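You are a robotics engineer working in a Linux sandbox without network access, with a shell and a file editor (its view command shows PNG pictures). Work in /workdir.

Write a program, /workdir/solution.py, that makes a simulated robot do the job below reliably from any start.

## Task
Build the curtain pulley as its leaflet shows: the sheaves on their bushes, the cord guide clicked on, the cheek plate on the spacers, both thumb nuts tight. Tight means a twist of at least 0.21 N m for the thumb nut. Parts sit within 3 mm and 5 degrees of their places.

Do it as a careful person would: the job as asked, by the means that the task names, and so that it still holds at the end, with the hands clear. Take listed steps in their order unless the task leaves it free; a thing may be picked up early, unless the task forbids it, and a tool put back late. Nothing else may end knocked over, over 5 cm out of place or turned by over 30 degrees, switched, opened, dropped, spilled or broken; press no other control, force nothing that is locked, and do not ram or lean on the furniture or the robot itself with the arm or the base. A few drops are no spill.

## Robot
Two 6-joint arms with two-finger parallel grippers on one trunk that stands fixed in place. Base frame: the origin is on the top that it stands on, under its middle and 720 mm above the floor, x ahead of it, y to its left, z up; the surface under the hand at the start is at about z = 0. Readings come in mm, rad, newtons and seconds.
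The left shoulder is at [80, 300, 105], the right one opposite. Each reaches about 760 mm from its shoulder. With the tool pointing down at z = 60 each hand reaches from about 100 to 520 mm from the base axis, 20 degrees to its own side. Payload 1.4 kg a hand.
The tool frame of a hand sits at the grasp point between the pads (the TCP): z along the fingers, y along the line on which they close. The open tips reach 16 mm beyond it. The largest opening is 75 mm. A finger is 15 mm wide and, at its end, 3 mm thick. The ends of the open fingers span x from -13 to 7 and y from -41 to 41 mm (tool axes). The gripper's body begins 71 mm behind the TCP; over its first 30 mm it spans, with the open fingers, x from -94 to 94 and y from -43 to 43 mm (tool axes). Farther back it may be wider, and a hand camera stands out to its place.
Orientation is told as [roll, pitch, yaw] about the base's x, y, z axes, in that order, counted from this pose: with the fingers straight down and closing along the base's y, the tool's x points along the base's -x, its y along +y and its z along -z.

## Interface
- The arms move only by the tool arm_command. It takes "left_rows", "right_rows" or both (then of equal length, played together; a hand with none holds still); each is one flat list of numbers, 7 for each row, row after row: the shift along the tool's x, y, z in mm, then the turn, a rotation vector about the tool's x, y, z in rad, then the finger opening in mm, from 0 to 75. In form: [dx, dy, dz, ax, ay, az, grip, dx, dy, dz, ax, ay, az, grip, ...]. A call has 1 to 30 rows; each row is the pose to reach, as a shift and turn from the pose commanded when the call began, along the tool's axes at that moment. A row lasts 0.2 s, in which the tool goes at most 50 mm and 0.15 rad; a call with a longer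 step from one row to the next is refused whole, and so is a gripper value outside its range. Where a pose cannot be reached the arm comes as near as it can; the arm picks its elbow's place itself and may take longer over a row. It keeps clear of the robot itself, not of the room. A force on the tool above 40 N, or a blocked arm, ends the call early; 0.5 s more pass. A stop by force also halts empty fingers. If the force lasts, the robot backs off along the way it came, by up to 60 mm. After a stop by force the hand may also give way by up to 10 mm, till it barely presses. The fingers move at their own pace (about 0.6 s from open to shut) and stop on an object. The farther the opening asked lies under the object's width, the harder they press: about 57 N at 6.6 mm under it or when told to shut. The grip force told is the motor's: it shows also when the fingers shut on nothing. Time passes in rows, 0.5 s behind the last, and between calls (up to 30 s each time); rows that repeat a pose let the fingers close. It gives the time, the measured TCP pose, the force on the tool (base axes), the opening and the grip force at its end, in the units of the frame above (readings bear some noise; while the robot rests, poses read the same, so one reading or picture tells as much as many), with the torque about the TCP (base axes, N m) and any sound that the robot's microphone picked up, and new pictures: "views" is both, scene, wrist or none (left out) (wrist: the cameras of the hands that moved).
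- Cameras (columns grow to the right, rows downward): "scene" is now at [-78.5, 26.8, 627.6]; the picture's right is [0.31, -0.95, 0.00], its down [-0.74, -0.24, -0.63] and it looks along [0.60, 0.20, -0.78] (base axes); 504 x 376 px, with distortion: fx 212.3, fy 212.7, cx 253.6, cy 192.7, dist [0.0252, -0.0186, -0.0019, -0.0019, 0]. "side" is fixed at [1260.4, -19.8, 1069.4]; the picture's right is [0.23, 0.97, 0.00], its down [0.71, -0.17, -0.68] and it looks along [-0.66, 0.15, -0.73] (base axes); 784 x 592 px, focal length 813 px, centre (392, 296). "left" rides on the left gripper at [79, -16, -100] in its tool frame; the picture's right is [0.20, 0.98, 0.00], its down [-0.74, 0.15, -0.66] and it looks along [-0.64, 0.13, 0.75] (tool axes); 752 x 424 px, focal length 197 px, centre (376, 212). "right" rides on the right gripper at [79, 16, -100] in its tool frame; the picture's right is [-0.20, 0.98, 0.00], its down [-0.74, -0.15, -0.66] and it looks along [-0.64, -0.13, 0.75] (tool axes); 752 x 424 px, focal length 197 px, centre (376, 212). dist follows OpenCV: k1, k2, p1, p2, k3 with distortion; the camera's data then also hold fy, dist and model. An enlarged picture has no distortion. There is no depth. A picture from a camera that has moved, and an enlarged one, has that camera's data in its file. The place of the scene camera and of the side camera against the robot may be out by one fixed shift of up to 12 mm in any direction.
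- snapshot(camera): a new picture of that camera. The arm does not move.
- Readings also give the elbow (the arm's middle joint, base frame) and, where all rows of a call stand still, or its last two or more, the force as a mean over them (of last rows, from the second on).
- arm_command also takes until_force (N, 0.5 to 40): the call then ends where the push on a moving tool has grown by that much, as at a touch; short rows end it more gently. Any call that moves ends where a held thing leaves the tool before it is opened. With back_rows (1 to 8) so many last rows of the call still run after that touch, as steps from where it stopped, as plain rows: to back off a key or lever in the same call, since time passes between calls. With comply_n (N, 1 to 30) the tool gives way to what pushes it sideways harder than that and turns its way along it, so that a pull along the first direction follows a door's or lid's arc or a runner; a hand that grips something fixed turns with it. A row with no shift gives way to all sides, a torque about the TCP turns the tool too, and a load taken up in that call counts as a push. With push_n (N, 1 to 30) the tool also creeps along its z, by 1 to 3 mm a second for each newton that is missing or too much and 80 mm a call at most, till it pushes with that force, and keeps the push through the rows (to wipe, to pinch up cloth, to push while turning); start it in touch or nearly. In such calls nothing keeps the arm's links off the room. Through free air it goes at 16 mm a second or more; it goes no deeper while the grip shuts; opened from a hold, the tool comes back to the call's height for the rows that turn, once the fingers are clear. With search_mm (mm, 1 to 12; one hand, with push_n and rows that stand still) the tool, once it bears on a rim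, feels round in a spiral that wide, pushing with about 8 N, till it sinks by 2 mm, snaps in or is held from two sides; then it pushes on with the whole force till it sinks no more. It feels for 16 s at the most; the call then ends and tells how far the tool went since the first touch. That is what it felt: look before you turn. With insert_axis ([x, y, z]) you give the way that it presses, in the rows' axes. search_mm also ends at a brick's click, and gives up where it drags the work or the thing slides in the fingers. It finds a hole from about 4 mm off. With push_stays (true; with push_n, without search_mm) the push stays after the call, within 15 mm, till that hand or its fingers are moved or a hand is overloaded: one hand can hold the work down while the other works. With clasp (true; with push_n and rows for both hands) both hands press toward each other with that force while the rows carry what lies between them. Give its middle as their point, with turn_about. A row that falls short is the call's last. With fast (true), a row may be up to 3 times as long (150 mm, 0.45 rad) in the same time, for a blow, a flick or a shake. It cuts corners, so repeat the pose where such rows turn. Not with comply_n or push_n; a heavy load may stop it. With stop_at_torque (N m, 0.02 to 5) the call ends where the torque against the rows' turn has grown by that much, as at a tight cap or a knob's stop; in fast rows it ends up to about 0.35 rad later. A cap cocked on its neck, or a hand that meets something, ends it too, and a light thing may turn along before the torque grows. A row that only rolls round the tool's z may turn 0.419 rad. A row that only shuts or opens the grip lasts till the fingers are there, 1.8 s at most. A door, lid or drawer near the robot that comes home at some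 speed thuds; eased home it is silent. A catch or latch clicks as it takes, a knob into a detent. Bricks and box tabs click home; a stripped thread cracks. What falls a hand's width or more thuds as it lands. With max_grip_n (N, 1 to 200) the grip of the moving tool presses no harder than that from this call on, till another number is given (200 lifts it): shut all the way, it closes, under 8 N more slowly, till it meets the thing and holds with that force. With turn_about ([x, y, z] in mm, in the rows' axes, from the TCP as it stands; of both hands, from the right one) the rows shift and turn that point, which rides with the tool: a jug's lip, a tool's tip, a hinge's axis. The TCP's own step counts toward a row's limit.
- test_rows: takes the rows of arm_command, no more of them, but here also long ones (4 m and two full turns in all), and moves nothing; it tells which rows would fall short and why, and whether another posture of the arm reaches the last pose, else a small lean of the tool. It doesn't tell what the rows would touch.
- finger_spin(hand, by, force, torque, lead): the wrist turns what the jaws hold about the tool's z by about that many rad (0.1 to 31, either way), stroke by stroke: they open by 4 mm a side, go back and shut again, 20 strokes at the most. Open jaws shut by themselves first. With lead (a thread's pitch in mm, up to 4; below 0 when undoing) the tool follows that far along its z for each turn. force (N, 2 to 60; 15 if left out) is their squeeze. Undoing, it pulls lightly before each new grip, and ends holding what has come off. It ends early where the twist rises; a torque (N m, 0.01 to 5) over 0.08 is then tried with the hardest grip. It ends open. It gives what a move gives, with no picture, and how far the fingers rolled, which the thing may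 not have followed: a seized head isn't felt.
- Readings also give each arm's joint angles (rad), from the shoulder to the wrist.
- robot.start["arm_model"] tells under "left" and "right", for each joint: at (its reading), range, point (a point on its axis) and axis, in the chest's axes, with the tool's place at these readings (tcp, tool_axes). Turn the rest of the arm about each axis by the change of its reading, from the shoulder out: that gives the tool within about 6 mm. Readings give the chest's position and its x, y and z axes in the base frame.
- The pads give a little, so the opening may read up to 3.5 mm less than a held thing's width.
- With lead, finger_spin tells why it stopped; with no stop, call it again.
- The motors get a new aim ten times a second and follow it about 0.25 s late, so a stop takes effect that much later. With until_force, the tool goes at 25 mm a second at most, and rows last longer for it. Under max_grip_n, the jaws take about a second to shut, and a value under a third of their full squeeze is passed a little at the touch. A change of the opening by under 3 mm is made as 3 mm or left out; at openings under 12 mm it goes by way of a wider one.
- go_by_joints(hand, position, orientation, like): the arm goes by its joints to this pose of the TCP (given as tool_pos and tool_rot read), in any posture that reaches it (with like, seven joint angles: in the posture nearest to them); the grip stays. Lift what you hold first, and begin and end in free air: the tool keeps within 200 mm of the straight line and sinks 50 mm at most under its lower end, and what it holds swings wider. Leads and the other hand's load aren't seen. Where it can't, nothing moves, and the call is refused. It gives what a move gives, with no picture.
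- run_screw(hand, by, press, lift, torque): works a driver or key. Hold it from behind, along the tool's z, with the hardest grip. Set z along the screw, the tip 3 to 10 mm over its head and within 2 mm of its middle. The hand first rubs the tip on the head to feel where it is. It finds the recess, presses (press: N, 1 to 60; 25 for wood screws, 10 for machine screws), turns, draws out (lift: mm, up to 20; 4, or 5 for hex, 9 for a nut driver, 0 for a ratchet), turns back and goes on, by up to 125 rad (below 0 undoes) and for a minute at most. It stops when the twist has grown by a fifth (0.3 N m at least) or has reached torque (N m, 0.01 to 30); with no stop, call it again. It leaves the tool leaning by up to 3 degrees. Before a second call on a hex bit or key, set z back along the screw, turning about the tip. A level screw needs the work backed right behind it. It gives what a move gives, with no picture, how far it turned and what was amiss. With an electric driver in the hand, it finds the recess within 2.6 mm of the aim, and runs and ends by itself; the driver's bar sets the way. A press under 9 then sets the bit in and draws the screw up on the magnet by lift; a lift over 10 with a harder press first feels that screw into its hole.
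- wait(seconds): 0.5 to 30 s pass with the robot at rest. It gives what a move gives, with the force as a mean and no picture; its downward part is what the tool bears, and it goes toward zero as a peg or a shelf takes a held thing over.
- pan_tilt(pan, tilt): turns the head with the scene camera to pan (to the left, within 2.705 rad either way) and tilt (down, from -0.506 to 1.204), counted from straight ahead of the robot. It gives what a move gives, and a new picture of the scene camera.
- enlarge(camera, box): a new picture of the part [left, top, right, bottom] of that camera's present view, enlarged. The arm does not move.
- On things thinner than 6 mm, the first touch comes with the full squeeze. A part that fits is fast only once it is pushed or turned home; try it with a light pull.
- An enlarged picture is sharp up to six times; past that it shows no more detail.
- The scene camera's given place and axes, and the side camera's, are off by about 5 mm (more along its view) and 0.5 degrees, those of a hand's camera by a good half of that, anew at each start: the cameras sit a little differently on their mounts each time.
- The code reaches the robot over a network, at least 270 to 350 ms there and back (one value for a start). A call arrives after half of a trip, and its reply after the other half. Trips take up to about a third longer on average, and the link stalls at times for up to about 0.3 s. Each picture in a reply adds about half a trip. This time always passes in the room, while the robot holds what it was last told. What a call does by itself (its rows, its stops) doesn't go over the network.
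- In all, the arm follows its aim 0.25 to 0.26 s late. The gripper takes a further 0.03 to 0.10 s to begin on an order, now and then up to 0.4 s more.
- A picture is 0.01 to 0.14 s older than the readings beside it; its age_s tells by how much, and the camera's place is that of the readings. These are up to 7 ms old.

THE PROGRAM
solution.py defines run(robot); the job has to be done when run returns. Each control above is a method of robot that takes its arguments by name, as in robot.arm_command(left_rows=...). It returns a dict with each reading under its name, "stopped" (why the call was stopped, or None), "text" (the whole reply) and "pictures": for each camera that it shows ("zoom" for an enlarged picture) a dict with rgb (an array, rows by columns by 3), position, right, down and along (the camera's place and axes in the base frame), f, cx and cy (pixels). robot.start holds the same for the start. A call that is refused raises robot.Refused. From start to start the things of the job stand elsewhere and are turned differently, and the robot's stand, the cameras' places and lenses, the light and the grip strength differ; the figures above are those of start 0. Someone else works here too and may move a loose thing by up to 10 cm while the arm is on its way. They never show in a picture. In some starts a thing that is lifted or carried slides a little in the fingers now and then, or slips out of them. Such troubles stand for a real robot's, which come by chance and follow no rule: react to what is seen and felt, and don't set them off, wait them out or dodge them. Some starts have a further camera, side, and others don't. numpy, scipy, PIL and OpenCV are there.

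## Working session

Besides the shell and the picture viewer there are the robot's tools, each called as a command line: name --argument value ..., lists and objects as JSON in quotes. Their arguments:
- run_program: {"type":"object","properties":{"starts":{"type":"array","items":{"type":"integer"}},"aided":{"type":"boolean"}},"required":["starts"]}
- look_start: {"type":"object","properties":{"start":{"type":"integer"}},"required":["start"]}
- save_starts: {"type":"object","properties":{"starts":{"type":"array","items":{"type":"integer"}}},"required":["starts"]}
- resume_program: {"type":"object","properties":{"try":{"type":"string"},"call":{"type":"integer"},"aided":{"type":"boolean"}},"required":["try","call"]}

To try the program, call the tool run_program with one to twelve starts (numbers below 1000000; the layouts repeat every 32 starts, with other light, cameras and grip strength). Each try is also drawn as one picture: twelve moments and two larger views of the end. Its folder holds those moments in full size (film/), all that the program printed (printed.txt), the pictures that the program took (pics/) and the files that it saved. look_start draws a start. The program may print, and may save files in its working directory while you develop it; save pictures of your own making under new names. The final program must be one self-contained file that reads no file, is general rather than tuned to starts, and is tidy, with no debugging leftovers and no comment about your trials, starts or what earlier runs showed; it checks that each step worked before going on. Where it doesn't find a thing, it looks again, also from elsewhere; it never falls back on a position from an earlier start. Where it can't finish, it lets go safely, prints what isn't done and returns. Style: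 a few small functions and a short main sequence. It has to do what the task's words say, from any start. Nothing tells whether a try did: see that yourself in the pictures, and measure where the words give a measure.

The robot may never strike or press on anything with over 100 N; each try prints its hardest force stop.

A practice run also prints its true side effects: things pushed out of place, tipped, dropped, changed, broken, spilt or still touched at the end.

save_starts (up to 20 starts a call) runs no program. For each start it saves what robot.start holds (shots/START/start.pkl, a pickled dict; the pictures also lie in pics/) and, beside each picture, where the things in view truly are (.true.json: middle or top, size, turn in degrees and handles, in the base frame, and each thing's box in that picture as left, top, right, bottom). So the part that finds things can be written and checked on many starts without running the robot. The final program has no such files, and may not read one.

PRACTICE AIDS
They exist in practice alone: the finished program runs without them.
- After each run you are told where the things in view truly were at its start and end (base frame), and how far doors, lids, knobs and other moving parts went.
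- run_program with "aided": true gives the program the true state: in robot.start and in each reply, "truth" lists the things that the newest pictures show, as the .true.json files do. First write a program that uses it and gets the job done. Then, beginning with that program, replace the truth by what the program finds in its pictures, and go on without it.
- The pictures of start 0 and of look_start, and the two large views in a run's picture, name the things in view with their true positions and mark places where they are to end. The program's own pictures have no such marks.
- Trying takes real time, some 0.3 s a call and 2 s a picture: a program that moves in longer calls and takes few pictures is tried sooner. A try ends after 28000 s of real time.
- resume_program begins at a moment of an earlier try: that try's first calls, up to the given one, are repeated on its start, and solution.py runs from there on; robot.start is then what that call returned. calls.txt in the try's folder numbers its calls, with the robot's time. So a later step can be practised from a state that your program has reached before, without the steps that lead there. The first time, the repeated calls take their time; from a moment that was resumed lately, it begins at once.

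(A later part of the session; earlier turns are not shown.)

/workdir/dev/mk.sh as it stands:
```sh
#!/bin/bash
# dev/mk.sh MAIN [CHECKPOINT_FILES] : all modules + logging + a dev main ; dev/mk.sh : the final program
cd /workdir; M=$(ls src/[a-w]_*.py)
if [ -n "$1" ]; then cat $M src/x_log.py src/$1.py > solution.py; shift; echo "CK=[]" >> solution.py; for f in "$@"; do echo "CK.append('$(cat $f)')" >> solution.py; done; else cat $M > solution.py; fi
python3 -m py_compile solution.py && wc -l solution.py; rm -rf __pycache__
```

```bash
cd /workdir && dev/mk.sh x_main2 && cp -r src src_052 && cat dev/ts.sh
```

```text
1732 solution.py
#!/usr/bin/env python3
# very compact trace: dev/ts.sh RUNDIR...   (one line per step)
import sys,re,glob
def nums(l): return [float(x) for x in re.findall(r'-?\d+\.?\d*',l)]
for d in sys.argv[1:] or [sorted(glob.glob('/workdir/runs/*/'))[-1]]:
    out=d.rstrip('/').split('/')[-1]+':'; low=[]
    for l in open(d+'/trace.txt'):
        w=l.split(); 
        if len(w)<2: continue
        k=w[1]; r=l.split(None,2)[2].strip() if len(w)>2 else ''
        if k=='CHECKPOINT': out+=' |%s%s'%(w[2],w[3][:3] if w[3] not in('cord','cheek','thumb') else w[4][:3])
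        elif k=='plan': out+=' %s%s%s'%(w[2],w[3],w[4] if w[4]!='t0' else '')
        elif k=='sight': out+=' %.0f'%nums(r)[2]
        elif k=='seated': out+=' S%s'%('NONE' if 'NONE' in r else '%.1f'%nums(r)[2])
        elif k=='twisted': out+='' if float(w[3])<.16 else '(T%s)'%w[3]
        elif k=='work_down': out+=' W' if '->' not in l else ''
        elif k in('set_down','put_aside','come_over','survey') and '->' not in l: out+=' <%s>'%k
        elif k=='found': out+=' MISS'+l.split('MISSING')[1].strip() if '[]' not in l else ''
        elif k=='!!': out+=' !!'+r[:110]
        elif k=='STOPPED' and 'changed by as' not in l: out+=' STOP('+r[-45:]+')'
        elif k=='TEXT': out+=' {'+r[:30]+'}'
        elif k=='END': out+=' END'+r
        elif k=='fit' and nums(r.split(']')[1])[0]<.68 and '|' in out: out+=' ?%s%s:%.2f'%(w[2][:3],re.findall(r'\d+',r)[0],nums(r.split(']')[1])[0])
    print(out)
```

run_program --starts '[33,57,59,60,62,85,67,95,79,93,72,90]'

```text
start 33: the program ran to its end; ended at 1436 s after 825 calls; force stops 0; side effects: none; picture: runs/052_start33/film.png
truly, at the start (base frame, mm): bronze bush middle [400.0, -181.0, 12.0], turned -150.0 degrees; red sheave wheel middle [491.0, -238.0, 9.0], turned -179.0 degrees; spacer sleeve middle [252.0, 368.0, 12.0], turned 77.0 degrees; bronze bush middle [208.0, -73.0, 12.0], turned -90.0 degrees; white sheave wheel middle [329.0, 215.0, 9.0], turned -19.0 degrees; spacer sleeve middle [256.0, 43.0, 12.0], turned 79.0 degrees; cheek plate middle [473.0, 244.0, 19.0], turned -71.0 degrees; thumb nut middle [311.0, 296.0, 9.0], turned 111.0 degrees; thumb nut middle [496.0, -115.0, 9.0], turned 20.0 degrees; cord guide middle [246.0, -288.0, 9.0], turned 141.0 degrees; batten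 rest middle [473.0, 244.0, 8.0], turned -71.0 degrees; pulley frame middle [359.0, -30.0, 29.0], turned -90.0 degrees; curtain pulley leaflet middle [640.0, 9.0, 133.0], turned -90.0 degrees
truly, at the end (base frame, mm): bronze bush middle [360.0, -71.0, 20.0], turned -121.0 degrees; red sheave wheel middle [360.0, 11.0, 21.0], turned -133.0 degrees; spacer sleeve middle [360.0, -122.0, 20.0], turned -27.0 degrees; bronze bush middle [360.0, 11.0, 20.0], turned -60.0 degrees; white sheave wheel middle [361.0, -72.0, 20.0], turned -57.0 degrees; spacer sleeve middle [360.0, 62.0, 20.0], turned 51.0 degrees; cheek plate middle [359.0, -31.0, 35.0], turned -90.0 degrees; thumb nut middle [360.0, 62.0, 47.0], turned 44.0 degrees; thumb nut middle [360.0, -122.0, 47.0], turned 18.0 degrees; cord guide middle [307.0, -30.0, 19.0], turned -90.0 degrees
The pulley is built.

start 57: the program ran to its end; ended at 1305 s after 811 calls; force stops 0; side effects: none; picture: runs/052_start57/film.png
truly, at the start (base frame, mm): bronze bush middle [193.0, -398.0, 12.0], turned -88.0 degrees; red sheave wheel middle [350.0, -354.0, 9.0], turned -103.0 degrees; spacer sleeve middle [169.0, 229.0, 12.0], turned 100.0 degrees; bronze bush middle [483.0, -225.0, 12.0], turned 147.0 degrees; white sheave wheel middle [200.0, 76.0, 9.0], turned 89.0 degrees; spacer sleeve middle [366.0, -295.0, 12.0], turned 177.0 degrees; cheek plate middle [370.0, 105.0, 19.0], turned -60.0 degrees; thumb nut middle [196.0, -3.0, 9.0], turned -82.0 degrees; thumb nut middle [214.0, -487.0, 9.0], turned -19.0 degrees; cord guide middle [480.0, -452.0, 9.0], turned 142.0 degrees; pulley frame middle [359.0, -130.0, 29.0], turned -90.0 degrees; batten rest middle [370.0, 105.0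, 8.0], turned -60.0 degrees; curtain pulley leaflet middle [643.0, -100.0, 133.0], turned -89.0 degrees
truly, at the end (base frame, mm): bronze bush middle [360.0, -89.0, 20.0], turned 5.0 degrees; red sheave wheel middle [360.0, -89.0, 20.0], turned 3.0 degrees; spacer sleeve middle [360.0, -222.0, 20.0], turned 118.0 degrees; bronze bush middle [360.0, -171.0, 20.0], turned 104.0 degrees; white sheave wheel middle [360.0, -172.0, 20.0], turned 44.0 degrees; spacer sleeve middle [360.0, -38.0, 20.0], turned -106.0 degrees; cheek plate middle [359.0, -131.0, 35.0], turned 90.0 degrees; thumb nut middle [360.0, -222.0, 47.0], turned -156.0 degrees; thumb nut middle [360.0, -38.0, 47.0], turned 61.0 degrees; cord guide middle [307.0, -130.0, 19.0], turned -90.0 degrees
The pulley is built.

start 59: the program ran to its end; ended at 1840 s after 1107 calls; force stops 0; side effects: none; picture: runs/052_start59/film.png
truly, at the start (base frame, mm): bronze bush middle [239.0, -22.0, 12.0], turned 14.0 degrees; red sheave wheel middle [249.0, -248.0, 9.0], turned 101.0 degrees; spacer sleeve middle [244.0, 197.0, 12.0], turned -30.0 degrees; bronze bush middle [254.0, 47.0, 12.0], turned -85.0 degrees; white sheave wheel middle [351.0, 149.0, 9.0], turned 180.0 degrees; spacer sleeve middle [169.0, 237.0, 12.0], turned 127.0 degrees; cheek plate middle [461.0, 255.0, 19.0], turned -75.0 degrees; thumb nut middle [240.0, 97.0, 9.0], turned -8.0 degrees; thumb nut middle [387.0, -318.0, 9.0], turned 162.0 degrees; cord guide middle [387.0, -210.0, 9.0], turned -145.0 degrees; batten rest middle [461.0, 255.0, 8.0], turned -75.0 degrees; pulley frame middle [359.0, -30.0, 29.0], turned -90.0 degrees; curtain pulley leaflet middle [639.0, -75.0, 133.0], turned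 -94.0 degrees
truly, at the end (base frame, mm): bronze bush middle [360.0, -70.0, 20.0], turned 4.0 degrees; red sheave wheel middle [360.0, 11.0, 21.0], turned 147.0 degrees; spacer sleeve middle [359.0, 62.0, 20.0], turned -90.0 degrees; bronze bush middle [360.0, 10.0, 20.0], turned -94.0 degrees; white sheave wheel middle [360.0, -71.0, 21.0], turned 164.0 degrees; spacer sleeve middle [360.0, -121.0, 20.0], turned 128.0 degrees; cheek plate middle [360.0, -29.0, 35.0], turned -90.0 degrees; thumb nut middle [359.0, 62.0, 47.0], turned -20.0 degrees; thumb nut middle [360.0, -122.0, 47.0], turned 165.0 degrees; cord guide middle [307.0, -30.0, 19.0], turned 90.0 degrees
Trouble: the right arm was stopped: stopped in row 1 (right hand): the held thing left the tool; the commanded pose is now the measured one.
Trouble: the cord guide is not where it was.
Trouble: the right arm was stopped: stopped in row 10 (right hand): the held thing left the tool; the commanded pose is now the measured one.
Trouble: the right arm was stopped: stopped in row 5 (right hand): the held thing left the tool; the commanded pose is now the measured one.
The pulley is built.

start 60: the program ran to its end; ended at 1408 s after 830 calls; force stops 0; side effects: none; picture: runs/052_start60/film.png
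truly, at the start (base frame, mm): bronze bush middle [216.0, 79.0, 12.0], turned 153.0 degrees; red sheave wheel middle [330.0, -221.0, 9.0], turned 106.0 degrees; spacer sleeve middle [252.0, 242.0, 12.0], turned -151.0 degrees; bronze bush middle [73.0, -57.0, 12.0], turned -121.0 degrees; white sheave wheel middle [309.0, 335.0, 9.0], turned -20.0 degrees; spacer sleeve middle [592.0, 196.0, 12.0], turned 47.0 degrees; cheek plate middle [589.0, 287.0, 19.0], turned -126.0 degrees; thumb nut middle [472.0, 361.0, 9.0], turned -130.0 degrees; thumb nut middle [194.0, 202.0, 9.0], turned 178.0 degrees; cord guide middle [152.0, 100.0, 9.0], turned 24.0 degrees; pulley frame middle [374.0, 149.0, 29.0], turned -135.0 degrees; batten rest middle [589.0, 287.0, 8.0], turned -126.0 degrees; curtain pulley leaflet middle [622.0, -13.0, 133.0], turned -131.0 degrees; pinspot leaflet middle [832.0, -309.0, 133.0], turned 45.0 degrees
truly, at the end (base frame, mm): bronze bush middle [403.0, 178.0, 20.0], turned -179.0 degrees; red sheave wheel middle [403.0, 177.0, 21.0], turned -134.0 degrees; spacer sleeve middle [440.0, 213.0, 20.0], turned -63.0 degrees; bronze bush middle [346.0, 120.0, 20.0], turned -150.0 degrees; white sheave wheel middle [345.0, 119.0, 20.0], turned -51.0 degrees; spacer sleeve middle [310.0, 83.0, 20.0], turned 90.0 degrees; cheek plate middle [375.0, 148.0, 35.0], turned -135.0 degrees; thumb nut middle [440.0, 214.0, 47.0], turned -170.0 degrees; thumb nut middle [310.0, 83.0, 47.0], turned 149.0 degrees; cord guide middle [337.0, 186.0, 19.0], turned 45.0 degrees
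The pulley is built.

start 62: the program ran to its end; ended at 1590 s after 934 calls; force stops 0; side effects: none; picture: runs/052_start62/film.png
truly, at the start (base frame, mm): bronze bush middle [153.0, 28.0, 12.0], turned 17.0 degrees; red sheave wheel middle [245.0, -193.0, 9.0], turned 6.0 degrees; spacer sleeve middle [419.0, 117.0, 12.0], turned 71.0 degrees; bronze bush middle [311.0, 139.0, 12.0], turned 155.0 degrees; white sheave wheel middle [315.0, 291.0, 9.0], turned 44.0 degrees; spacer sleeve middle [506.0, 210.0, 12.0], turned 148.0 degrees; cheek plate middle [431.0, 256.0, 19.0], turned -76.0 degrees; thumb nut middle [128.0, 85.0, 9.0], turned 71.0 degrees; thumb nut middle [395.0, -284.0, 9.0], turned -142.0 degrees; cord guide middle [206.0, -293.0, 9.0], turned -3.0 degrees; batten rest middle [431.0, 256.0, 8.0], turned -76.0 degrees; pulley frame middle [359.0, -30.0, 29.0], turned -90.0 degrees; curtain pulley leaflet middle [651.0, -9.0, 133.0], turned -93.0 degrees
truly, at the end (base frame, mm): bronze bush middle [360.0, 11.0, 20.0], turned 52.0 degrees; red sheave wheel middle [360.0, 10.0, 20.0], turned 23.0 degrees; spacer sleeve middle [359.0, -121.0, 20.0], turned 66.0 degrees; bronze bush middle [360.0, -71.0, 20.0], turned 22.0 degrees; white sheave wheel middle [360.0, -70.0, 20.0], turned -32.0 degrees; spacer sleeve middle [360.0, 62.0, 20.0], turned 88.0 degrees; cheek plate middle [359.0, -31.0, 35.0], turned -90.0 degrees; thumb nut middle [360.0, 62.0, 47.0], turned 55.0 degrees; thumb nut middle [360.0, -122.0, 47.0], turned -141.0 degrees; cord guide middle [307.0, -30.0, 19.0], turned 90.0 degrees
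The pulley is built.

start 85: the program ran to its end; ended at 1568 s after 874 calls; force stops 0; side effects: none; picture: runs/052_start85/film.png
truly, at the start (base frame, mm): bronze bush middle [104.0, 124.0, 12.0], turned 166.0 degrees; red sheave wheel middle [151.0, -142.0, 9.0], turned -134.0 degrees; bronze bush middle [246.0, 191.0, 12.0], turned 71.0 degrees; white sheave wheel middle [463.0, 64.0, 9.0], turned 119.0 degrees; spacer sleeve middle [287.0, 310.0, 12.0], turned 176.0 degrees; cheek plate middle [499.0, 242.0, 19.0], turned -120.0 degrees; thumb nut middle [364.0, 233.0, 9.0], turned -114.0 degrees; thumb nut middle [25.0, -89.0, 9.0], turned -159.0 degrees; cord guide middle [185.0, -264.0, 9.0], turned 75.0 degrees; batten rest middle [499.0, 242.0, 8.0], turned -120.0 degrees; pulley frame middle [303.0, 78.0, 29.0], turned -135.0 degrees; curtain pulley leaflet middle [526.0, -133.0, 133.0], turned -135.0 degrees; pinspot leaflet middle [761.0, -379.0, 133.0], turned 45.0 degrees
truly, at the end (base frame, mm): bronze bush middle [275.0, 49.0, 20.0], turned -180.0 degrees; red sheave wheel middle [332.0, 106.0, 21.0], turned -76.0 degrees; spacer sleeve middle [239.0, 13.0, 20.0], turned -173.0 degrees; bronze bush middle [332.0, 107.0, 20.0], turned 71.0 degrees; white sheave wheel middle [275.0, 49.0, 20.0], turned 132.0 degrees; spacer sleeve middle [369.0, 143.0, 20.0], turned -176.0 degrees; cheek plate middle [304.0, 78.0, 35.0], turned -135.0 degrees; thumb nut middle [369.0, 143.0, 47.0], turned -152.0 degrees; thumb nut middle [239.0, 13.0, 47.0], turned -135.0 degrees; cord guide middle [266.0, 115.0, 19.0], turned -135.0 degrees
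Trouble: the cord guide is not where it was.
Trouble: the thumb nut is not in the hand.
Trouble: the thumb nut is not in the hand.
The pulley is built.

start 67: the program ran to its end; ended at 1883 s after 1115 calls; force stops 0; side effects: none; picture: runs/052_start67/film.png
truly, at the start (base frame, mm): bronze bush middle [616.0, 40.0, 12.0], turned -144.0 degrees; red sheave wheel middle [304.0, -21.0, 9.0], turned -173.0 degrees; spacer sleeve middle [351.0, 62.0, 12.0], turned 28.0 degrees; bronze bush middle [281.0, 81.0, 12.0], turned -118.0 degrees; white sheave wheel middle [410.0, 95.0, 9.0], turned 88.0 degrees; spacer sleeve middle [749.0, -262.0, 12.0], turned 76.0 degrees; cheek plate middle [721.0, -57.0, 19.0], turned -175.0 degrees; thumb nut middle [488.0, -198.0, 9.0], turned 17.0 degrees; thumb nut middle [233.0, -76.0, 9.0], turned 89.0 degrees; cord guide middle [182.0, -142.0, 9.0], turned 171.0 degrees; curtain pulley leaflet middle [455.0, -349.0, 133.0], turned -176.0 degrees; pulley frame middle [470.0, -59.0, 29.0], turned -180.0 degrees; batten rest middle [721.0, -57.0, 8.0], turned -175.0 degrees
truly, at the end (base frame, mm): bronze bush middle [429.0, -60.0, 20.0], turned -174.0 degrees; red sheave wheel middle [512.0, -60.0, 21.0], turned 169.0 degrees; spacer sleeve middle [562.0, -60.0, 20.0], turned 0.0 degrees; bronze bush middle [511.0, -60.0, 20.0], turned -146.0 degrees; white sheave wheel middle [429.0, -60.0, 21.0], turned 70.0 degrees; spacer sleeve middle [378.0, -61.0, 20.0], turned 127.0 degrees; cheek plate middle [469.0, -61.0, 35.0], turned -180.0 degrees; thumb nut middle [562.0, -60.0, 47.0], turned 6.0 degrees; thumb nut middle [378.0, -60.0, 47.0], turned 57.0 degrees; cord guide middle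 [470.0, -7.0, 19.0], turned 180.0 degrees
Trouble: the leaflet is not to be seen.
Trouble: the thumb nut is not seen on its stud.
Trouble: the thumb nut is not seen on its stud.
The pulley is built.

start 95: the program ran to its end; ended at 1996 s after 1118 calls; force stops 0; side effects: none; picture: runs/052_start95/film.png
truly, at the start (base frame, mm): bronze bush middle [135.0, -42.0, 12.0], turned 19.0 degrees; red sheave wheel middle [78.0, 49.0, 9.0], turned 139.0 degrees; spacer sleeve middle [446.0, 250.0, 12.0], turned -29.0 degrees; bronze bush middle [42.0, -117.0, 12.0], turned -3.0 degrees; white sheave wheel middle [232.0, 217.0, 9.0], turned -142.0 degrees; spacer sleeve middle [305.0, 310.0, 12.0], turned -161.0 degrees; cheek plate middle [585.0, 226.0, 19.0], turned -145.0 degrees; thumb nut middle [679.0, 149.0, 9.0], turned -154.0 degrees; thumb nut middle [262.0, -98.0, 9.0], turned 100.0 degrees; cord guide middle [173.0, -156.0, 9.0], turned -137.0 degrees; batten rest middle [585.0, 226.0, 8.0], turned -145.0 degrees; pulley frame middle [303.0, 78.0, 29.0], turned -135.0 degrees; curtain pulley leaflet middle [520.0, -70.0, 133.0], turned -138.0 degrees; pinspot leaflet middle [761.0, -379.0, 133.0], turned 45.0 degrees
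truly, at the end (base frame, mm): bronze bush middle [333.0, 107.0, 20.0], turned 53.0 degrees; red sheave wheel middle [334.0, 108.0, 20.0], turned -132.0 degrees; spacer sleeve middle [239.0, 13.0, 20.0], turned -104.0 degrees; bronze bush middle [275.0, 49.0, 20.0], turned 164.0 degrees; white sheave wheel middle [275.0, 49.0, 20.0], turned -124.0 degrees; spacer sleeve middle [369.0, 143.0, 20.0], turned -135.0 degrees; cheek plate middle [304.0, 79.0, 35.0], turned -135.0 degrees; thumb nut middle [239.0, 13.0, 47.0], turned 176.0 degrees; thumb nut middle [369.0, 143.0, 47.0], turned 126.0 degrees; cord guide middle [266.0, 115.0, 19.0], turned 45.0 degrees; curtain pulley leaflet middle [520.0, -70.0, 133.0], turned -138.0 degrees; pulley frame middle [303.0, 79.0, 29.0], turned -135.0 degrees; batten rest middle [585.0, 226.0, 8.0], turned -145.0 degrees
Trouble: the frame is not where it was.
Trouble: the cheek plate is not seen in the hand.
Trouble: the thumb nut is not seen in the hand.
The pulley is built.

start 79: the program ran to its end; ended at 1518 s after 883 calls; force stops 0; side effects: none; picture: runs/052_start79/film.png
truly, at the start (base frame, mm): bronze bush middle [250.0, -131.0, 12.0], turned 80.0 degrees; red sheave wheel middle [546.0, -69.0, 9.0], turned 38.0 degrees; spacer sleeve middle [379.0, 506.0, 12.0], turned 6.0 degrees; bronze bush middle [276.0, -3.0, 12.0], turned -84.0 degrees; white sheave wheel middle [249.0, 403.0, 9.0], turned 141.0 degrees; spacer sleeve middle [199.0, 502.0, 12.0], turned 119.0 degrees; cheek plate middle [456.0, 416.0, 19.0], turned -107.0 degrees; thumb nut middle [471.0, 179.0, 9.0], turned 161.0 degrees; thumb nut middle [196.0, -8.0, 9.0], turned 96.0 degrees; cord guide middle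 [188.0, 230.0, 9.0], turned -31.0 degrees; pulley frame middle [359.0, 170.0, 29.0], turned -90.0 degrees; batten rest middle [456.0, 416.0, 8.0], turned -107.0 degrees; curtain pulley leaflet middle [632.0, 225.0, 133.0], turned -93.0 degrees
truly, at the end (base frame, mm): bronze bush middle [360.0, 129.0, 20.0], turned 126.0 degrees; red sheave wheel middle [359.0, 212.0, 20.0], turned 82.0 degrees; spacer sleeve middle [360.0, 262.0, 20.0], turned 36.0 degrees; bronze bush middle [359.0, 212.0, 20.0], turned -37.0 degrees; white sheave wheel middle [360.0, 130.0, 21.0], turned 49.0 degrees; spacer sleeve middle [360.0, 79.0, 20.0], turned -3.0 degrees; cheek plate middle [360.0, 171.0, 35.0], turned 90.0 degrees; thumb nut middle [360.0, 78.0, 47.0], turned 153.0 degrees; thumb nut middle [360.0, 262.0, 47.0], turned 138.0 degrees; cord guide middle [307.0, 170.0, 19.0], turned -90.0 degrees
The pulley is built.

start 93: the program ran to its end; ended at 1457 s after 775 calls; force stops 0; side effects: none; picture: runs/052_start93/film.png
truly, at the start (base frame, mm): bronze bush middle [353.0, 282.0, 12.0], turned -24.0 degrees; red sheave wheel middle [197.0, -76.0, 9.0], turned -124.0 degrees; spacer sleeve middle [492.0, 114.0, 12.0], turned 13.0 degrees; bronze bush middle [160.0, -235.0, 12.0], turned 26.0 degrees; white sheave wheel middle [176.0, 190.0, 9.0], turned 40.0 degrees; spacer sleeve middle [466.0, 187.0, 12.0], turned 137.0 degrees; cheek plate middle [537.0, 315.0, 19.0], turned -100.0 degrees; thumb nut middle [325.0, 330.0, 9.0], turned 55.0 degrees; thumb nut middle [191.0, 31.0, 9.0], turned -135.0 degrees; cord guide middle [37.0, -119.0, 9.0], turned 157.0 degrees; batten rest middle [537.0, 315.0, 8.0], turned -100.0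 degrees; pulley frame middle [339.0, 114.0, 29.0], turned -135.0 degrees; curtain pulley leaflet middle [577.0, -69.0, 133.0], turned -133.0 degrees; pinspot leaflet middle [796.0, -344.0, 133.0], turned 45.0 degrees
truly, at the end (base frame, mm): bronze bush middle [368.0, 142.0, 20.0], turned -98.0 degrees; red sheave wheel middle [368.0, 141.0, 20.0], turned -64.0 degrees; spacer sleeve middle [405.0, 178.0, 20.0], turned 59.0 degrees; bronze bush middle [310.0, 84.0, 20.0], turned -154.0 degrees; white sheave wheel middle [310.0, 84.0, 21.0], turned 25.0 degrees; spacer sleeve middle [274.0, 48.0, 20.0], turned 141.0 degrees; cheek plate middle [339.0, 113.0, 35.0], turned 45.0 degrees; thumb nut middle [274.0, 48.0, 47.0], turned -21.0 degrees; thumb nut middle [404.0, 178.0, 47.0], turned -110.0 degrees; cord guide middle [302.0, 151.0, 19.0], turned -135.0 degrees
The pulley is built.

start 72: the program ran to its end; ended at 1537 s after 888 calls; force stops 0; side effects: none; picture: runs/052_start72/film.png
truly, at the start (base frame, mm): bronze bush middle [308.0, -341.0, 12.0], turned 18.0 degrees; red sheave wheel middle [157.0, -142.0, 9.0], turned 144.0 degrees; spacer sleeve middle [474.0, 44.0, 12.0], turned -55.0 degrees; bronze bush middle [495.0, -17.0, 12.0], turned -50.0 degrees; white sheave wheel middle [252.0, 283.0, 9.0], turned 29.0 degrees; spacer sleeve middle [119.0, 195.0, 12.0], turned -24.0 degrees; cheek plate middle [447.0, 274.0, 19.0], turned -83.0 degrees; thumb nut middle [457.0, 121.0, 9.0], turned -97.0 degrees; thumb nut middle [383.0, -268.0, 9.0], turned -103.0 degrees; cord guide middle [410.0, -370.0, 9.0], turned -28.0 degrees; batten rest middle [447.0, 274.0, 8.0], turned -83.0 degrees; pulley frame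 middle [359.0, -30.0, 29.0], turned -90.0 degrees; curtain pulley leaflet middle [663.0, -29.0, 133.0], turned -93.0 degrees
truly, at the end (base frame, mm): bronze bush middle [360.0, 11.0, 20.0], turned 79.0 degrees; red sheave wheel middle [360.0, 10.0, 20.0], turned 173.0 degrees; spacer sleeve middle [359.0, 62.0, 20.0], turned -27.0 degrees; bronze bush middle [360.0, -71.0, 20.0], turned -34.0 degrees; white sheave wheel middle [361.0, -71.0, 20.0], turned -47.0 degrees; spacer sleeve middle [360.0, -122.0, 20.0], turned -82.0 degrees; cheek plate middle [360.0, -31.0, 35.0], turned -90.0 degrees; thumb nut middle [360.0, 62.0, 47.0], turned -110.0 degrees; thumb nut middle [360.0, -122.0, 47.0], turned -95.0 degrees; cord guide middle [307.0, -30.0, 19.0], turned 90.0 degrees
The pulley is built.

start 90: the program ran to its end; ended at 1372 s after 843 calls; force stops 0; side effects: none; picture: runs/052_start90/film.png
truly, at the start (base frame, mm): bronze bush middle [225.0, 15.0, 12.0], turned -45.0 degrees; red sheave wheel middle [101.0, -49.0, 9.0], turned 140.0 degrees; spacer sleeve middle [367.0, 468.0, 12.0], turned 93.0 degrees; bronze bush middle [238.0, -115.0, 12.0], turned 16.0 degrees; white sheave wheel middle [283.0, 427.0, 9.0], turned -121.0 degrees; spacer sleeve middle [453.0, 157.0, 12.0], turned -9.0 degrees; cheek plate middle [570.0, 270.0, 19.0], turned -124.0 degrees; thumb nut middle [566.0, 405.0, 9.0], turned -47.0 degrees; thumb nut middle [156.0, -170.0, 9.0], turned -71.0 degrees; cord guide middle [109.0, 163.0, 9.0], turned -147.0 degrees; curtain pulley leaflet middle [495.0, -79.0, 133.0], turned -139.0 degrees; pinspot leaflet middle [761.0, -309.0, 133.0], turned 45.0 degrees; pulley frame middle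 [303.0, 149.0, 29.0], turned -135.0 degrees
truly, at the end (base frame, mm): bronze bush middle [333.0, 178.0, 20.0], turned -16.0 degrees; red sheave wheel middle [332.0, 178.0, 21.0], turned 141.0 degrees; spacer sleeve middle [369.0, 214.0, 20.0], turned 80.0 degrees; bronze bush middle [275.0, 120.0, 20.0], turned 45.0 degrees; white sheave wheel middle [274.0, 120.0, 20.0], turned -167.0 degrees; spacer sleeve middle [239.0, 84.0, 20.0], turned -55.0 degrees; cheek plate middle [303.0, 149.0, 35.0], turned 45.0 degrees; thumb nut middle [239.0, 84.0, 47.0], turned -133.0 degrees; thumb nut middle [369.0, 214.0, 47.0], turned -33.0 degrees; cord guide middle [266.0, 186.0, 19.0], turned -135.0 degrees
The pulley is built.
```

```bash
cd /workdir; dev/ts.sh runs/052_start{85,67,95,59} | cut -c1-3000
```

```text
052_start85: <survey> l1 58 43 34 35 30 26 W 2 0 S-0.6 |101bus l1 57 42 35 35 25 W -0 S-0.5 |134red l4t10 57 31 23 17 W 17 15 11 7 3 2 1 S0.8 |187whi l4t10 54 32 24 15 W 15 13 12 9 5 2 1 0 S0.5 |240spa l1 68 60 53 40 W 31 -0 S0.5 |273spa l1 67 60 54 42 W 0 S0.5 |302gui r4 <set_down> l1 ?cor169:0.56 MISS['cord guide'] !!Trouble: the cord guide is not where it was. <survey> l4t20 <set_down> l1 58 24 16 6 W 2 1 1 1 0 {heard: snap} -0 S-1.4 |416pla l2t10 40 37 29 18 W -0 S-0.1 |450nut l4 38 30 23 10 W 8 S9.1 S8.4 S7.3 S7.2 S6.6 S5.8 S5.0 S4.8 S4.1 S3.2 S2.9 S1.9 S1.5 S0.5(T0.50) |615nut r8t10 {right hand out of reach, appro} {right hand out of reach, appro} {right hand out of reach, appro} {right hand out of reach, appro} {right hand out of reach, appro} {right hand out of reach, appro} {right hand out of reach, appro} {right hand out of reach, appro} {right hand out of reach, appro} !!Trouble: the thumb nut is not in the hand. <survey> r5t10 {right hand out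 of reach, appro} {right hand out of reach, appro} {right hand out of reach, appro} {right hand out of reach, appro} {right hand out of reach, appro} {right hand out of reach, appro} {right hand out of reach, appro} {right hand out of reach, appro} {right hand out of reach, appro} !!Trouble: the thumb nut is not in the hand. <survey> l11t20 36 32 23 16 W 9 S9.6 S8.6 S7.3 S7.4 S5.8 S5.5 S4.9 S4.4 S4.4 S4.1 S2.7 S2.1 S2.1 S1.0(T0.53) !!The pulley is built. END874
052_start67: !!Trouble: the leaflet is not to be seen. <survey> r3t20 60 44 34 23 W 22 11 0 S-0.7 |116bus l9t35 ?bus76:0.46 ?fra78:0.52 43 37 34 26 W 2 -0 S-0.8 |156red r5t20 53 31 23 16 W 16 14 11 7 4 1 1 S1.1 |213whi l5t20 54 35 22 21 21 20 23 21 21 17 W 17 14 12 8 5 2 2 1 S1.0 |294spa r5t28 68 60 59 59 38 W 38 28 15 1 1 S-0.5 |357spa r24t54 <set_down> ?spa181:0.44 ?spa182:0.50 r2t10 66 62 54 42 W 0 S1.1 |410gui r1 <set_down> r3t20 57 25 16 18 2 W 2 2 2 1 {heard: snap} ?fra218:0.65 0 S0.2 |483pla r20t44 <set_down> ?che224:0.33 ?che225:0.61 {right hand out of reach, appro} r2t10 ?che226:0.32 r3t10 38 29 26 14 W 11 0 S-0.1 |555nut r7t28 ?fra245:0.60 ?fra247:0.65 33 ?fra249:0.60 33 24 8 W 8 ?fra260:0.67 S8.8 ?fra264:0.67 SNONE !!Trouble: the thumb nut is not seen on its stud. <survey> MISS['thumb nut'] <come_over> S8.3 S10.0 S7.7(T0.30) S7.4 ?fra277:0.66 ?fra278:0.67 ?fra279:0.67 S7.3 S6.9 ?fra283:0.58 ?thu286:0.67 S6.5(T0.26) ?fra287:0.59 ?fra289:0.61 S6.1 S5.7(T0.33) S5.5 S5.6 S4.8 ?thu300:0.66 S4.5 S4.7 S4.4 S3.7 S3.6 S3.3(T0.26) S2.7(T0.26) S3.6 S1.9(T0.23) ?thu318:0.66 SNONE !!Trouble: the thumb nut is not seen on its stud. <survey> MISS['thumb nut'] <come_over> S2.0 S2.0 S1.7 ?thu327:0.65 S1.1 S1.3 S1.1 S0.9(T0.20) S0.5(T0.46) |929nut r4t10 38 30 22 22 10 W 9 S9.3 S9.1 S7.6 S7.5 S6.7 S5.9 S5.5 S5.0 S4.3 S3.6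 S3.2 S2.1 S1.5 S1.1(T0.44) !!The pulley is built. END1115
052_start95: <survey> l1 61 42 35 35 25 W -0 S-0.2 |94bus r2 59 42 33 35 24 W 2 -0 S-0.2 |138red r4 <set_down> l4 55 31 24 24 16 W 16 13 10 8 6 2 2 0 S0.4 |226whi l4 54 31 24 21 21 21 23 24 24 18 W 18 15 14 11 7 4 1 S0.9 |290spa l1 68 60 53 40 W 31 -0 S1.1 |326spa l1 70 59 54 42 W 32 1 S0.8 |358gui r2 <set_down> l1 55 23 18 7 W -0 -0 0 0 0 0 0 1 ?fra209:0.46 0 ?fra213:0.35 ?fra214:0.64 ?fra215:0.60 1 ?fra217:0.43 ?fra218:0.54 ?fra219:0.52 !!Trouble: the frame is not where it was. <survey> MISS['cord guide'] ?fra222:0.40 ?fra223:0.60 ?fra225:0.41 ?fra226:0.53 ?fra227:0.47 ?fra233:0.64 ?fra236:0.65 ?fra237:0.66 ?fra243:0.64 ?fra244:0.64 ?fra252:0.64 ?fra259:0.30 <come_over> S-1.6 <come_over> S-1.4 -1 W -1 -1 -1 -1 -1 -1 ?fra313:0.52 -1 ?fra317:0.58 -0 ?fra321:0.53 -1 ?fra325:0.45 2 ?fra329:0.57 2 <put_aside> <set_down> l1 <set_down> l1 ?fra337:0.45 60 24 17 8 W 1 1 0 -0 -0 {heard: snap} -1 S-1.3 |634pla l6t28 STOP(nd): the held thing left the tool; the comman) ?che361:0.42 ?che362:0.53 !!Trouble: the cheek plate is not seen in the hand. <survey> l5t20 42 34 30 28 19 W 1 S0.2 |716nut l4t10 34 30 23 22 11 W 9 S9.7 S8.6 S7.5 S6.8 S6.1 S5.6 S4.9 S4.6 S3.9 S3.4 S2.5 S1.9 S0.8 S0.6(T0.40) |889nut l14t48 ?thu421:0.45 ?thu422:0.61 37 ?thu424:0.59 ?thu425:0.58 30 ?thu427:0.52 ?thu428:0.56 !!Trouble: the thumb nut is not seen in the hand. <survey> <put_aside> <set_down> ?thu430:0.61 ?thu431:0.67 l3 38 29 22 13 W 8 S9.3 S9.5 S7.3 S7.3 S6.7 S6.0 S5.5 S4.7 S4.5 S3.0 S3.2 S1.5 S1.5 S0.4(T0.60) !!The pulley is built. {right hand out of reach, appro} END1118
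052_start59: <survey> l1 r1t10 61 43 35 23 W -0 S-0.2 |108bus l1t10 ?bus66:0.44 r1 60 40 36 35 25 W 2 -1 S-0.7 |160red r4t10 56 31 24 21 15 W 16 14 12 9 6 3 2 1 1 S0.9 |217whi l4t10 57 31 27 16 W 16 13 10 8 6 4 2 1 S1.0 |275spa l1 69 59 51 42 W 33 1 S0.5 |311spa r4t20 64 59 54 42 W 0 S0.3 |353gui r1 <set_down> r1 ?cor173:0.28 r1 60 24 16 8 W 1 -1 -1 -1 -1 ?fra195:0.59 -1 ?fra199:0.60 -1 ?fra203:0.58 -1 ?fra207:0.59 -1 ?fra211:0.36 -1 ?fra215:0.36 0 <put_aside> <set_down> r1 <set_down> STOP(and): the held thing left the tool; the comma) !!Trouble: the right arm was stopped: stopped in row 1 (right hand): the held thing left the tool; the commanded <survey> l2 <set_down> r1 ?cor223:0.25 MISS['cord guide'] !!Trouble: the cord guide is not where it was. <survey> r4t20 61 24 17 7 W 0 0 0 0 -0 ?fra250:0.58 -0 ?fra254:0.64 -0 ?fra258:0.59 0 ?fra262:0.43 0 ?fra266:0.44 0 ?fra270:0.60 0 <put_aside> <set_down> STOP(hand): the held thing left the tool; the comm) !!Trouble: the right arm was stopped: stopped in row 10 (right hand): the held thing left the tool; the commande <survey> l1t10 ?cor275:0.53 52 24 16 18 5 W 1 1 ?fra291:0.53 1 ?fra295:0.45 0 ?fra299:0.42 0 ?fra303:0.38 -0 {heard: snap} ?fra307:0.37 -1 S-1.0 |687pla l1t10 42 35 29 24 17 W 1 S-0.7 |722nut l3 38 31 24 23 12 W 8 S8.8 S8.9 S7.9 S7.1 S6.7 S5.8 S5.5 S5.1 S4.3 S3.1 S2.7 S2.2 S1.7 S0.5(T0.51) |892nut r4 STOP(and): the held thing left the tool; the comma) !!Trouble: the right arm was stopped: stopped in row 5 (right hand): the held thing left the tool; the commanded <survey> r5 37 30 23 12 W 9 S8.7 S9.1 S7.7 S7.1 S6.1 S5.7 S4.8 S4.5 S3.9 S3.4 S2.6 S2.2 S1.5 S1.0(T0.45) !!The pulley is built. END1107
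```

```bash
cd /workdir && dev/ts.sh runs/052_start{33,57,60,62,79,93,72,90} | cut -c1-1300
```

```text
052_start33: <survey> l1t10 59 42 35 35 24 W -1 S-0.7 |105bus r1t10 57 40 34 25 W -0 S-0.6 |143red r4t10 57 30 24 16 W 17 14 12 8 4 2 1 S0.8 |196whi l5t20 55 31 25 17 W 17 15 13 10 8 6 1 0 S0.8 |255spa l2t10 70 60 53 51 42 W 1 S0.7 |294spa l4t20 60 58 52 40 W 39 31 1 S-0.4 |334gui r1 <set_down> r1t10 59 25 17 18 8 W 1 1 1 0 {heard: snap} -0 S-0.2 |408pla l2t10 45 39 29 26 26 26 26 30 30 29 26 13 W 0 S0.3 |474nut l4t10 34 30 23 11 W 9 S8.5 S8.7 S7.3 S7.1 S6.3 S5.6 S4.7 S4.3 S3.9 S3.2 S2.4 S1.7 S1.0 S0.8(T0.44) |642nut r4t10 41 29 21 23 21 12 W 8 S9.4 S8.4 S7.7 S7.0 S6.4 S5.9 S5.4 S4.4 S4.2 S3.2 S2.4 S2.1 S1.1 S0.5(T0.42) !!The pulley is built. END825
052_start57: <survey> r1 60 42 34 35 22 W -0 S-0.6 |96bus r1 61 41 36 26 W 2 -1 S-0.5 |134red r4 ?red81:0.50 47 31 25 24 15 W 15 12 10 6 3 2 -0 S0.1 |188whi r4 57 31 23 21 21 17 W 17 15 13 11 8 5 1 0 S0.6 |247spa r2t10 68 60 53 40 W 31 0 S0.3 |280spa r4t20 66 60 53 43 W 0 S0.6 |316gui r1t10 <set_down> r1 58 24 17 8 W 1 1 1 0 -0 0 {heard: snap} -1 S-0.6 |394pla r4t10 42 36 28 29 25 18 W 3 0 S0.1 |441nut r4t10 34 30 24 21 21 10 W 8 S9.0 S8.4 S7.6 S7.0 S6.3 S5.8 S5.2 S4.7 S3.8 S3.0 S2.3 S1.9 S1.1 S0.9(T0.50) |627nut r3 38 29 24 13 W 8 ?fra269:0.51 S8.8 S8.7 S7.6 S6.6 S6.4 S5.4 S5.1 S4.1 S3.8 S2.9 S2.3 S2.1 S1.2 S0.6(T0.53) !!The pulley is built. END811
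052_start60: <survey> l1 55 42 36 36 26 W 1 S-1.4 |102bus l3 60 42 35 22 W -0 S-1.4 |136red r0 <set_down> l4 57 31 24 24 21 21 17 W 17 15 13 11 9 7 4 1 S1.2 |223whi l4 58 30 23 17 W 16 13 11 9 7 4 1 1 S1.0 |276spa l2 65 62 53 41 W 0 S0.3 |309spa l3t20 63 60 53 50 50 50 50 55 53 43 W 1 S1.2 |367gui l1 <set_down> l1 59 24 17 8 W 2 2 1 1 {heard: snap} 0 S0.2 |433pla l5t28 40 38 30 17 W 0 S0.6 |471nut l4t10 37 29 22 22 21 21 22 26 ?thu235:0.67 22 13 W 8 S9.3 S8.8 S7.6 S7.2 S6.3 S5.5 S4.9 S4.3 S4.0 S3.4 S2.9 S2.3 S1.3 S0.8(T0.53) |661nut l3 37 32 22 21 10 W 8 S8.6 S9.5 ?thu289:0.66 S8.5 ?thu291:0.66 S7.7 S7.0 S6.3 ?thu297:0.64 S4.9 S4.9 ?thu301:0.67 S4.4 S4.4 S2.5 S2.5 S2.1 S1.5(T0.55) !!The pulley is built. END830
052_start62: <survey> l1t10 60 42 36 22 W -1 S-0.7 |101bus l2t10 59 42 32 34 22 W 0 S-0.2 |142red r4t10 56 31 22 21 21 21 21 25 17 W 16 15 12 9 6 4 3 3 3 3 3 2 ?fra124:0.45 2 STOP(hand): the arm was blocked (hand on something) 3 S1.9 <come_over> S2.2 2 W 2 2 1 0 S1.1 |261whi l5t10 ?red145:0.21 l5t10 ?fra149:0.63 49 32 24 24 17 W 18 17 13 11 9 6 3 2 0 S0.5 |325spa l2t10 67 61 53 41 W 31 1 S1.1 |360spa l3t20 67 60 52 39 W 37 21 1 S-0.5 |401gui r4t10 <set_down> r1t10 58 23 18 6 W -0 -0 -0 -0 -0 -0 -0 ?fra238:0.60 -0 ?fra242:0.61 -0 ?fra246:0.57 -0 ?fra250:0.57 0 <put_aside> <set_down> r1 <set_down> r1t10 60 24 17 4 W 1 1 1 1 0 {heard: snap} 0 S-0.1 |557pla l1t10 39 36 30 18 W 0 S0.3 |591nut l4 36 29 23 13 W 8 S8.2 S8.7 S7.3 S7.1 S6.2 S5.7 S4.9 S4.3 S3.6 S3.5 S2.9 S2.1 S1.4 S0.8(T0.62) |758nut r4t10 40 29 24 11 W 8 S9.0 S8.8 S7.6 S7.4 S6.4 S6.0 S5.3 S4.6 S4.0 S3.5 S3.1 S2.0 S1.8 S1.2(T0.51) !!The pulley is built. END934
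052_start79: <survey> l1 58 43 34 26 W -0 S-0.5 |98bus l1t10 60 40 34 25 W -0 S-0.5 |135red r2t20 <set_down> l4 57 31 24 16 W 15 13 12 9 5 4 0 S0.2 |207whi l4 57 31 24 17 W 18 17 14 12 10 6 2 1 S1.1 |260spa l1 67 61 53 43 W 1 S0.2 |294spa l1 67 60 53 44 W 2 0 S0.3 |329gui l4t10 <set_down> l1 ?cor160:0.31 l1 58 24 17 16 6 W -0 -1 -1 -1 ?fra182:0.57 -1 ?fra186:0.58 -1 ?fra190:0.54 -1 ?fra194:0.42 -1 ?fra198:0.40 -1 ?fra202:0.40 -1 ?fra206:0.49 -0 <put_aside> <set_down> l1 <set_down> l1 ?fra214:0.46 59 ?fra218:0.43 24 ?fra222:0.44 18 ?fra226:0.41 8 W ?fra230:0.41 1 ?fra234:0.38 1 ?fra238:0.43 0 {heard: snap} -1 ?fra243:0.41 S-0.9 |489pla l1 ?fra249:0.57 40 ?fra253:0.58 36 ?fra257:0.52 29 29 ?fra263:0.48 12 W ?fra267:0.54 -0 ?fra270:0.48 S-0.7 |527nut l3 ?fra276:0.49 36 ?fra280:0.49 29 ?fra284:0.47 23 ?fra288:0.43 21 ?fra292:0.46 21 ?fra296:0.55 14 W ?fra300:0.45 10 ?fra304:0.54 8 ?fra307:0.46 S8.9 ?fra311:0.46 S8.7 S7.7 S6.7 S6.4 S5.6 S4.8 S4.6 S4.3 S3.3 S2.9 S2.1 S1.5 S0.4(T0.44) |703nut l4 38 30 23 24 17 W 8 S9.3 S8.7 S7.5 S6.8 S6.2 S5.8 S5.3 S4.5 S4.3 S3.5 S2.9 S1.9 S1.2 S0.8(T0.45) !!The pulley is built. END883
052_start93: <survey> l1 57 42 34 24 W 2 -0 S-0.2 |95bus r3t10 57 43 34 21 W 0 S-0.5 |130red l4t10 57 31 24 16 W 16 14 12 8 4 1 0 S0.2 |183whi l4 55 30 24 21 17 W 17 14 12 10 7 4 2 1 S1.0 |239spa l2t10 64 59 52 52 43 W 0 S1.0 |279spa l2 64 61 53 53 43 W 31 -0 S0.8 |319gui r3 <set_down> l1 ?cor171:0.33 l1 57 25 17 8 W 1 1 1 1 {heard: snap} -0 S-0.0 |400pla l5t10 44 35 30 19 W 0 S0.0 |436nut l4t10 33 30 21 13 W 8 S8.8 S8.7 S7.9 S7.4 S6.5 S6.1 S5.0 S4.3 S4.4 S3.1 S2.6 S2.4 S1.4 S1.0(T0.60) |599nut l3 36 31 22 22 20 11 W 8 S8.8 S8.5 S7.9 S6.8 S6.8 S5.8 S5.5 S5.3 S3.9 S3.6 S2.7 S2.6 S1.4 S1.5(T0.54) !!The pulley is built. END775
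052_start72: <survey> r1t10 57 42 36 35 23 W -0 S-0.4 |98bus r3t20 60 42 35 23 W -1 S-0.7 |128red l4t10 61 31 25 17 W 16 13 12 9 7 4 2 2 1 S0.7 |188whi l6t20 56 31 25 17 W 16 14 13 10 7 4 2 0 S0.5 |242spa r3t20 ?fra136:0.56 68 61 53 54 42 W 2 0 S0.3 |288spa r8t35 67 60 53 41 W -1 S0.2 |320gui r1 <set_down> r0 58 25 17 16 9 W 2 -0 -0 -1 -1 -1 ?fra192:0.58 -1 ?fra196:0.58 -1 ?fra200:0.58 -1 ?fra204:0.56 -1 ?fra208:0.45 -1 ?fra212:0.41 -1 <put_aside> <set_down> r1 <set_down> r1 59 24 17 6 W 1 1 0 1 -0 -0 {heard: snap} -1 S-0.4 |499pla l3t20 42 38 28 15 W 0 S-0.0 |535nut l4t10 37 31 22 15 W 8 S8.9 S8.2 S7.7 S7.1 S6.5 S5.6 S4.9 S4.2 S3.8 S3.3 S2.5 S1.6 S1.4 S0.3(T0.53) |711nut r3 40 32 21 23 12 W 8 S8.4 S8.7 S7.8 S7.3 S6.5 S5.7 S5.4 S4.8 S4.1 S3.4 S2.7 S2.0 S1.8 S0.8(T0.66) !!The pulley is built. END888
052_start90: <survey> l1 56 42 34 23 W -0 S-0.6 |91bus l1t10 62 42 36 35 25 W -1 S-0.6 |128red l5 56 32 24 16 W 16 12 10 8 5 3 2 1 S0.7 |179whi l4 56 30 23 24 17 W 17 14 13 10 7 4 2 2 1 0 S0.3 |242spa l1 68 61 53 42 W 31 -0 S0.5 |275spa l2 68 60 54 44 W 0 S0.4 |307gui l2 <set_down> l1 58 24 18 8 W -0 -0 -1 -1 -1 -0 -1 -1 ?fra193:0.40 -1 ?fra197:0.37 0 ?fra201:0.44 ?fra203:0.66 1 <put_aside> <set_down> l1 <set_down> l1 ?fra209:0.52 57 24 16 8 W 1 1 1 1 1 0 0 {heard: snap} -1 S-0.4 |470pla l4t10 42 35 28 19 W -0 S-0.7 |509nut l4t10 39 31 21 17 W 8 S8.5 S8.9 S7.4 S7.2 S6.6 S6.1 S5.5 S4.9 S4.1 S3.2 S3.0 S2.0 S1.9 S0.6(T0.47) |672nut l5t20 38 30 22 21 21 11 W 8 S8.5 S8.3 S7.5 S6.8 S6.5 S6.1 S5.0 S5.0 S3.7 S3.2 S2.8 S1.9 S1.7(T0.18) S1.0(T0.46) !!The pulley is built. END843
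```

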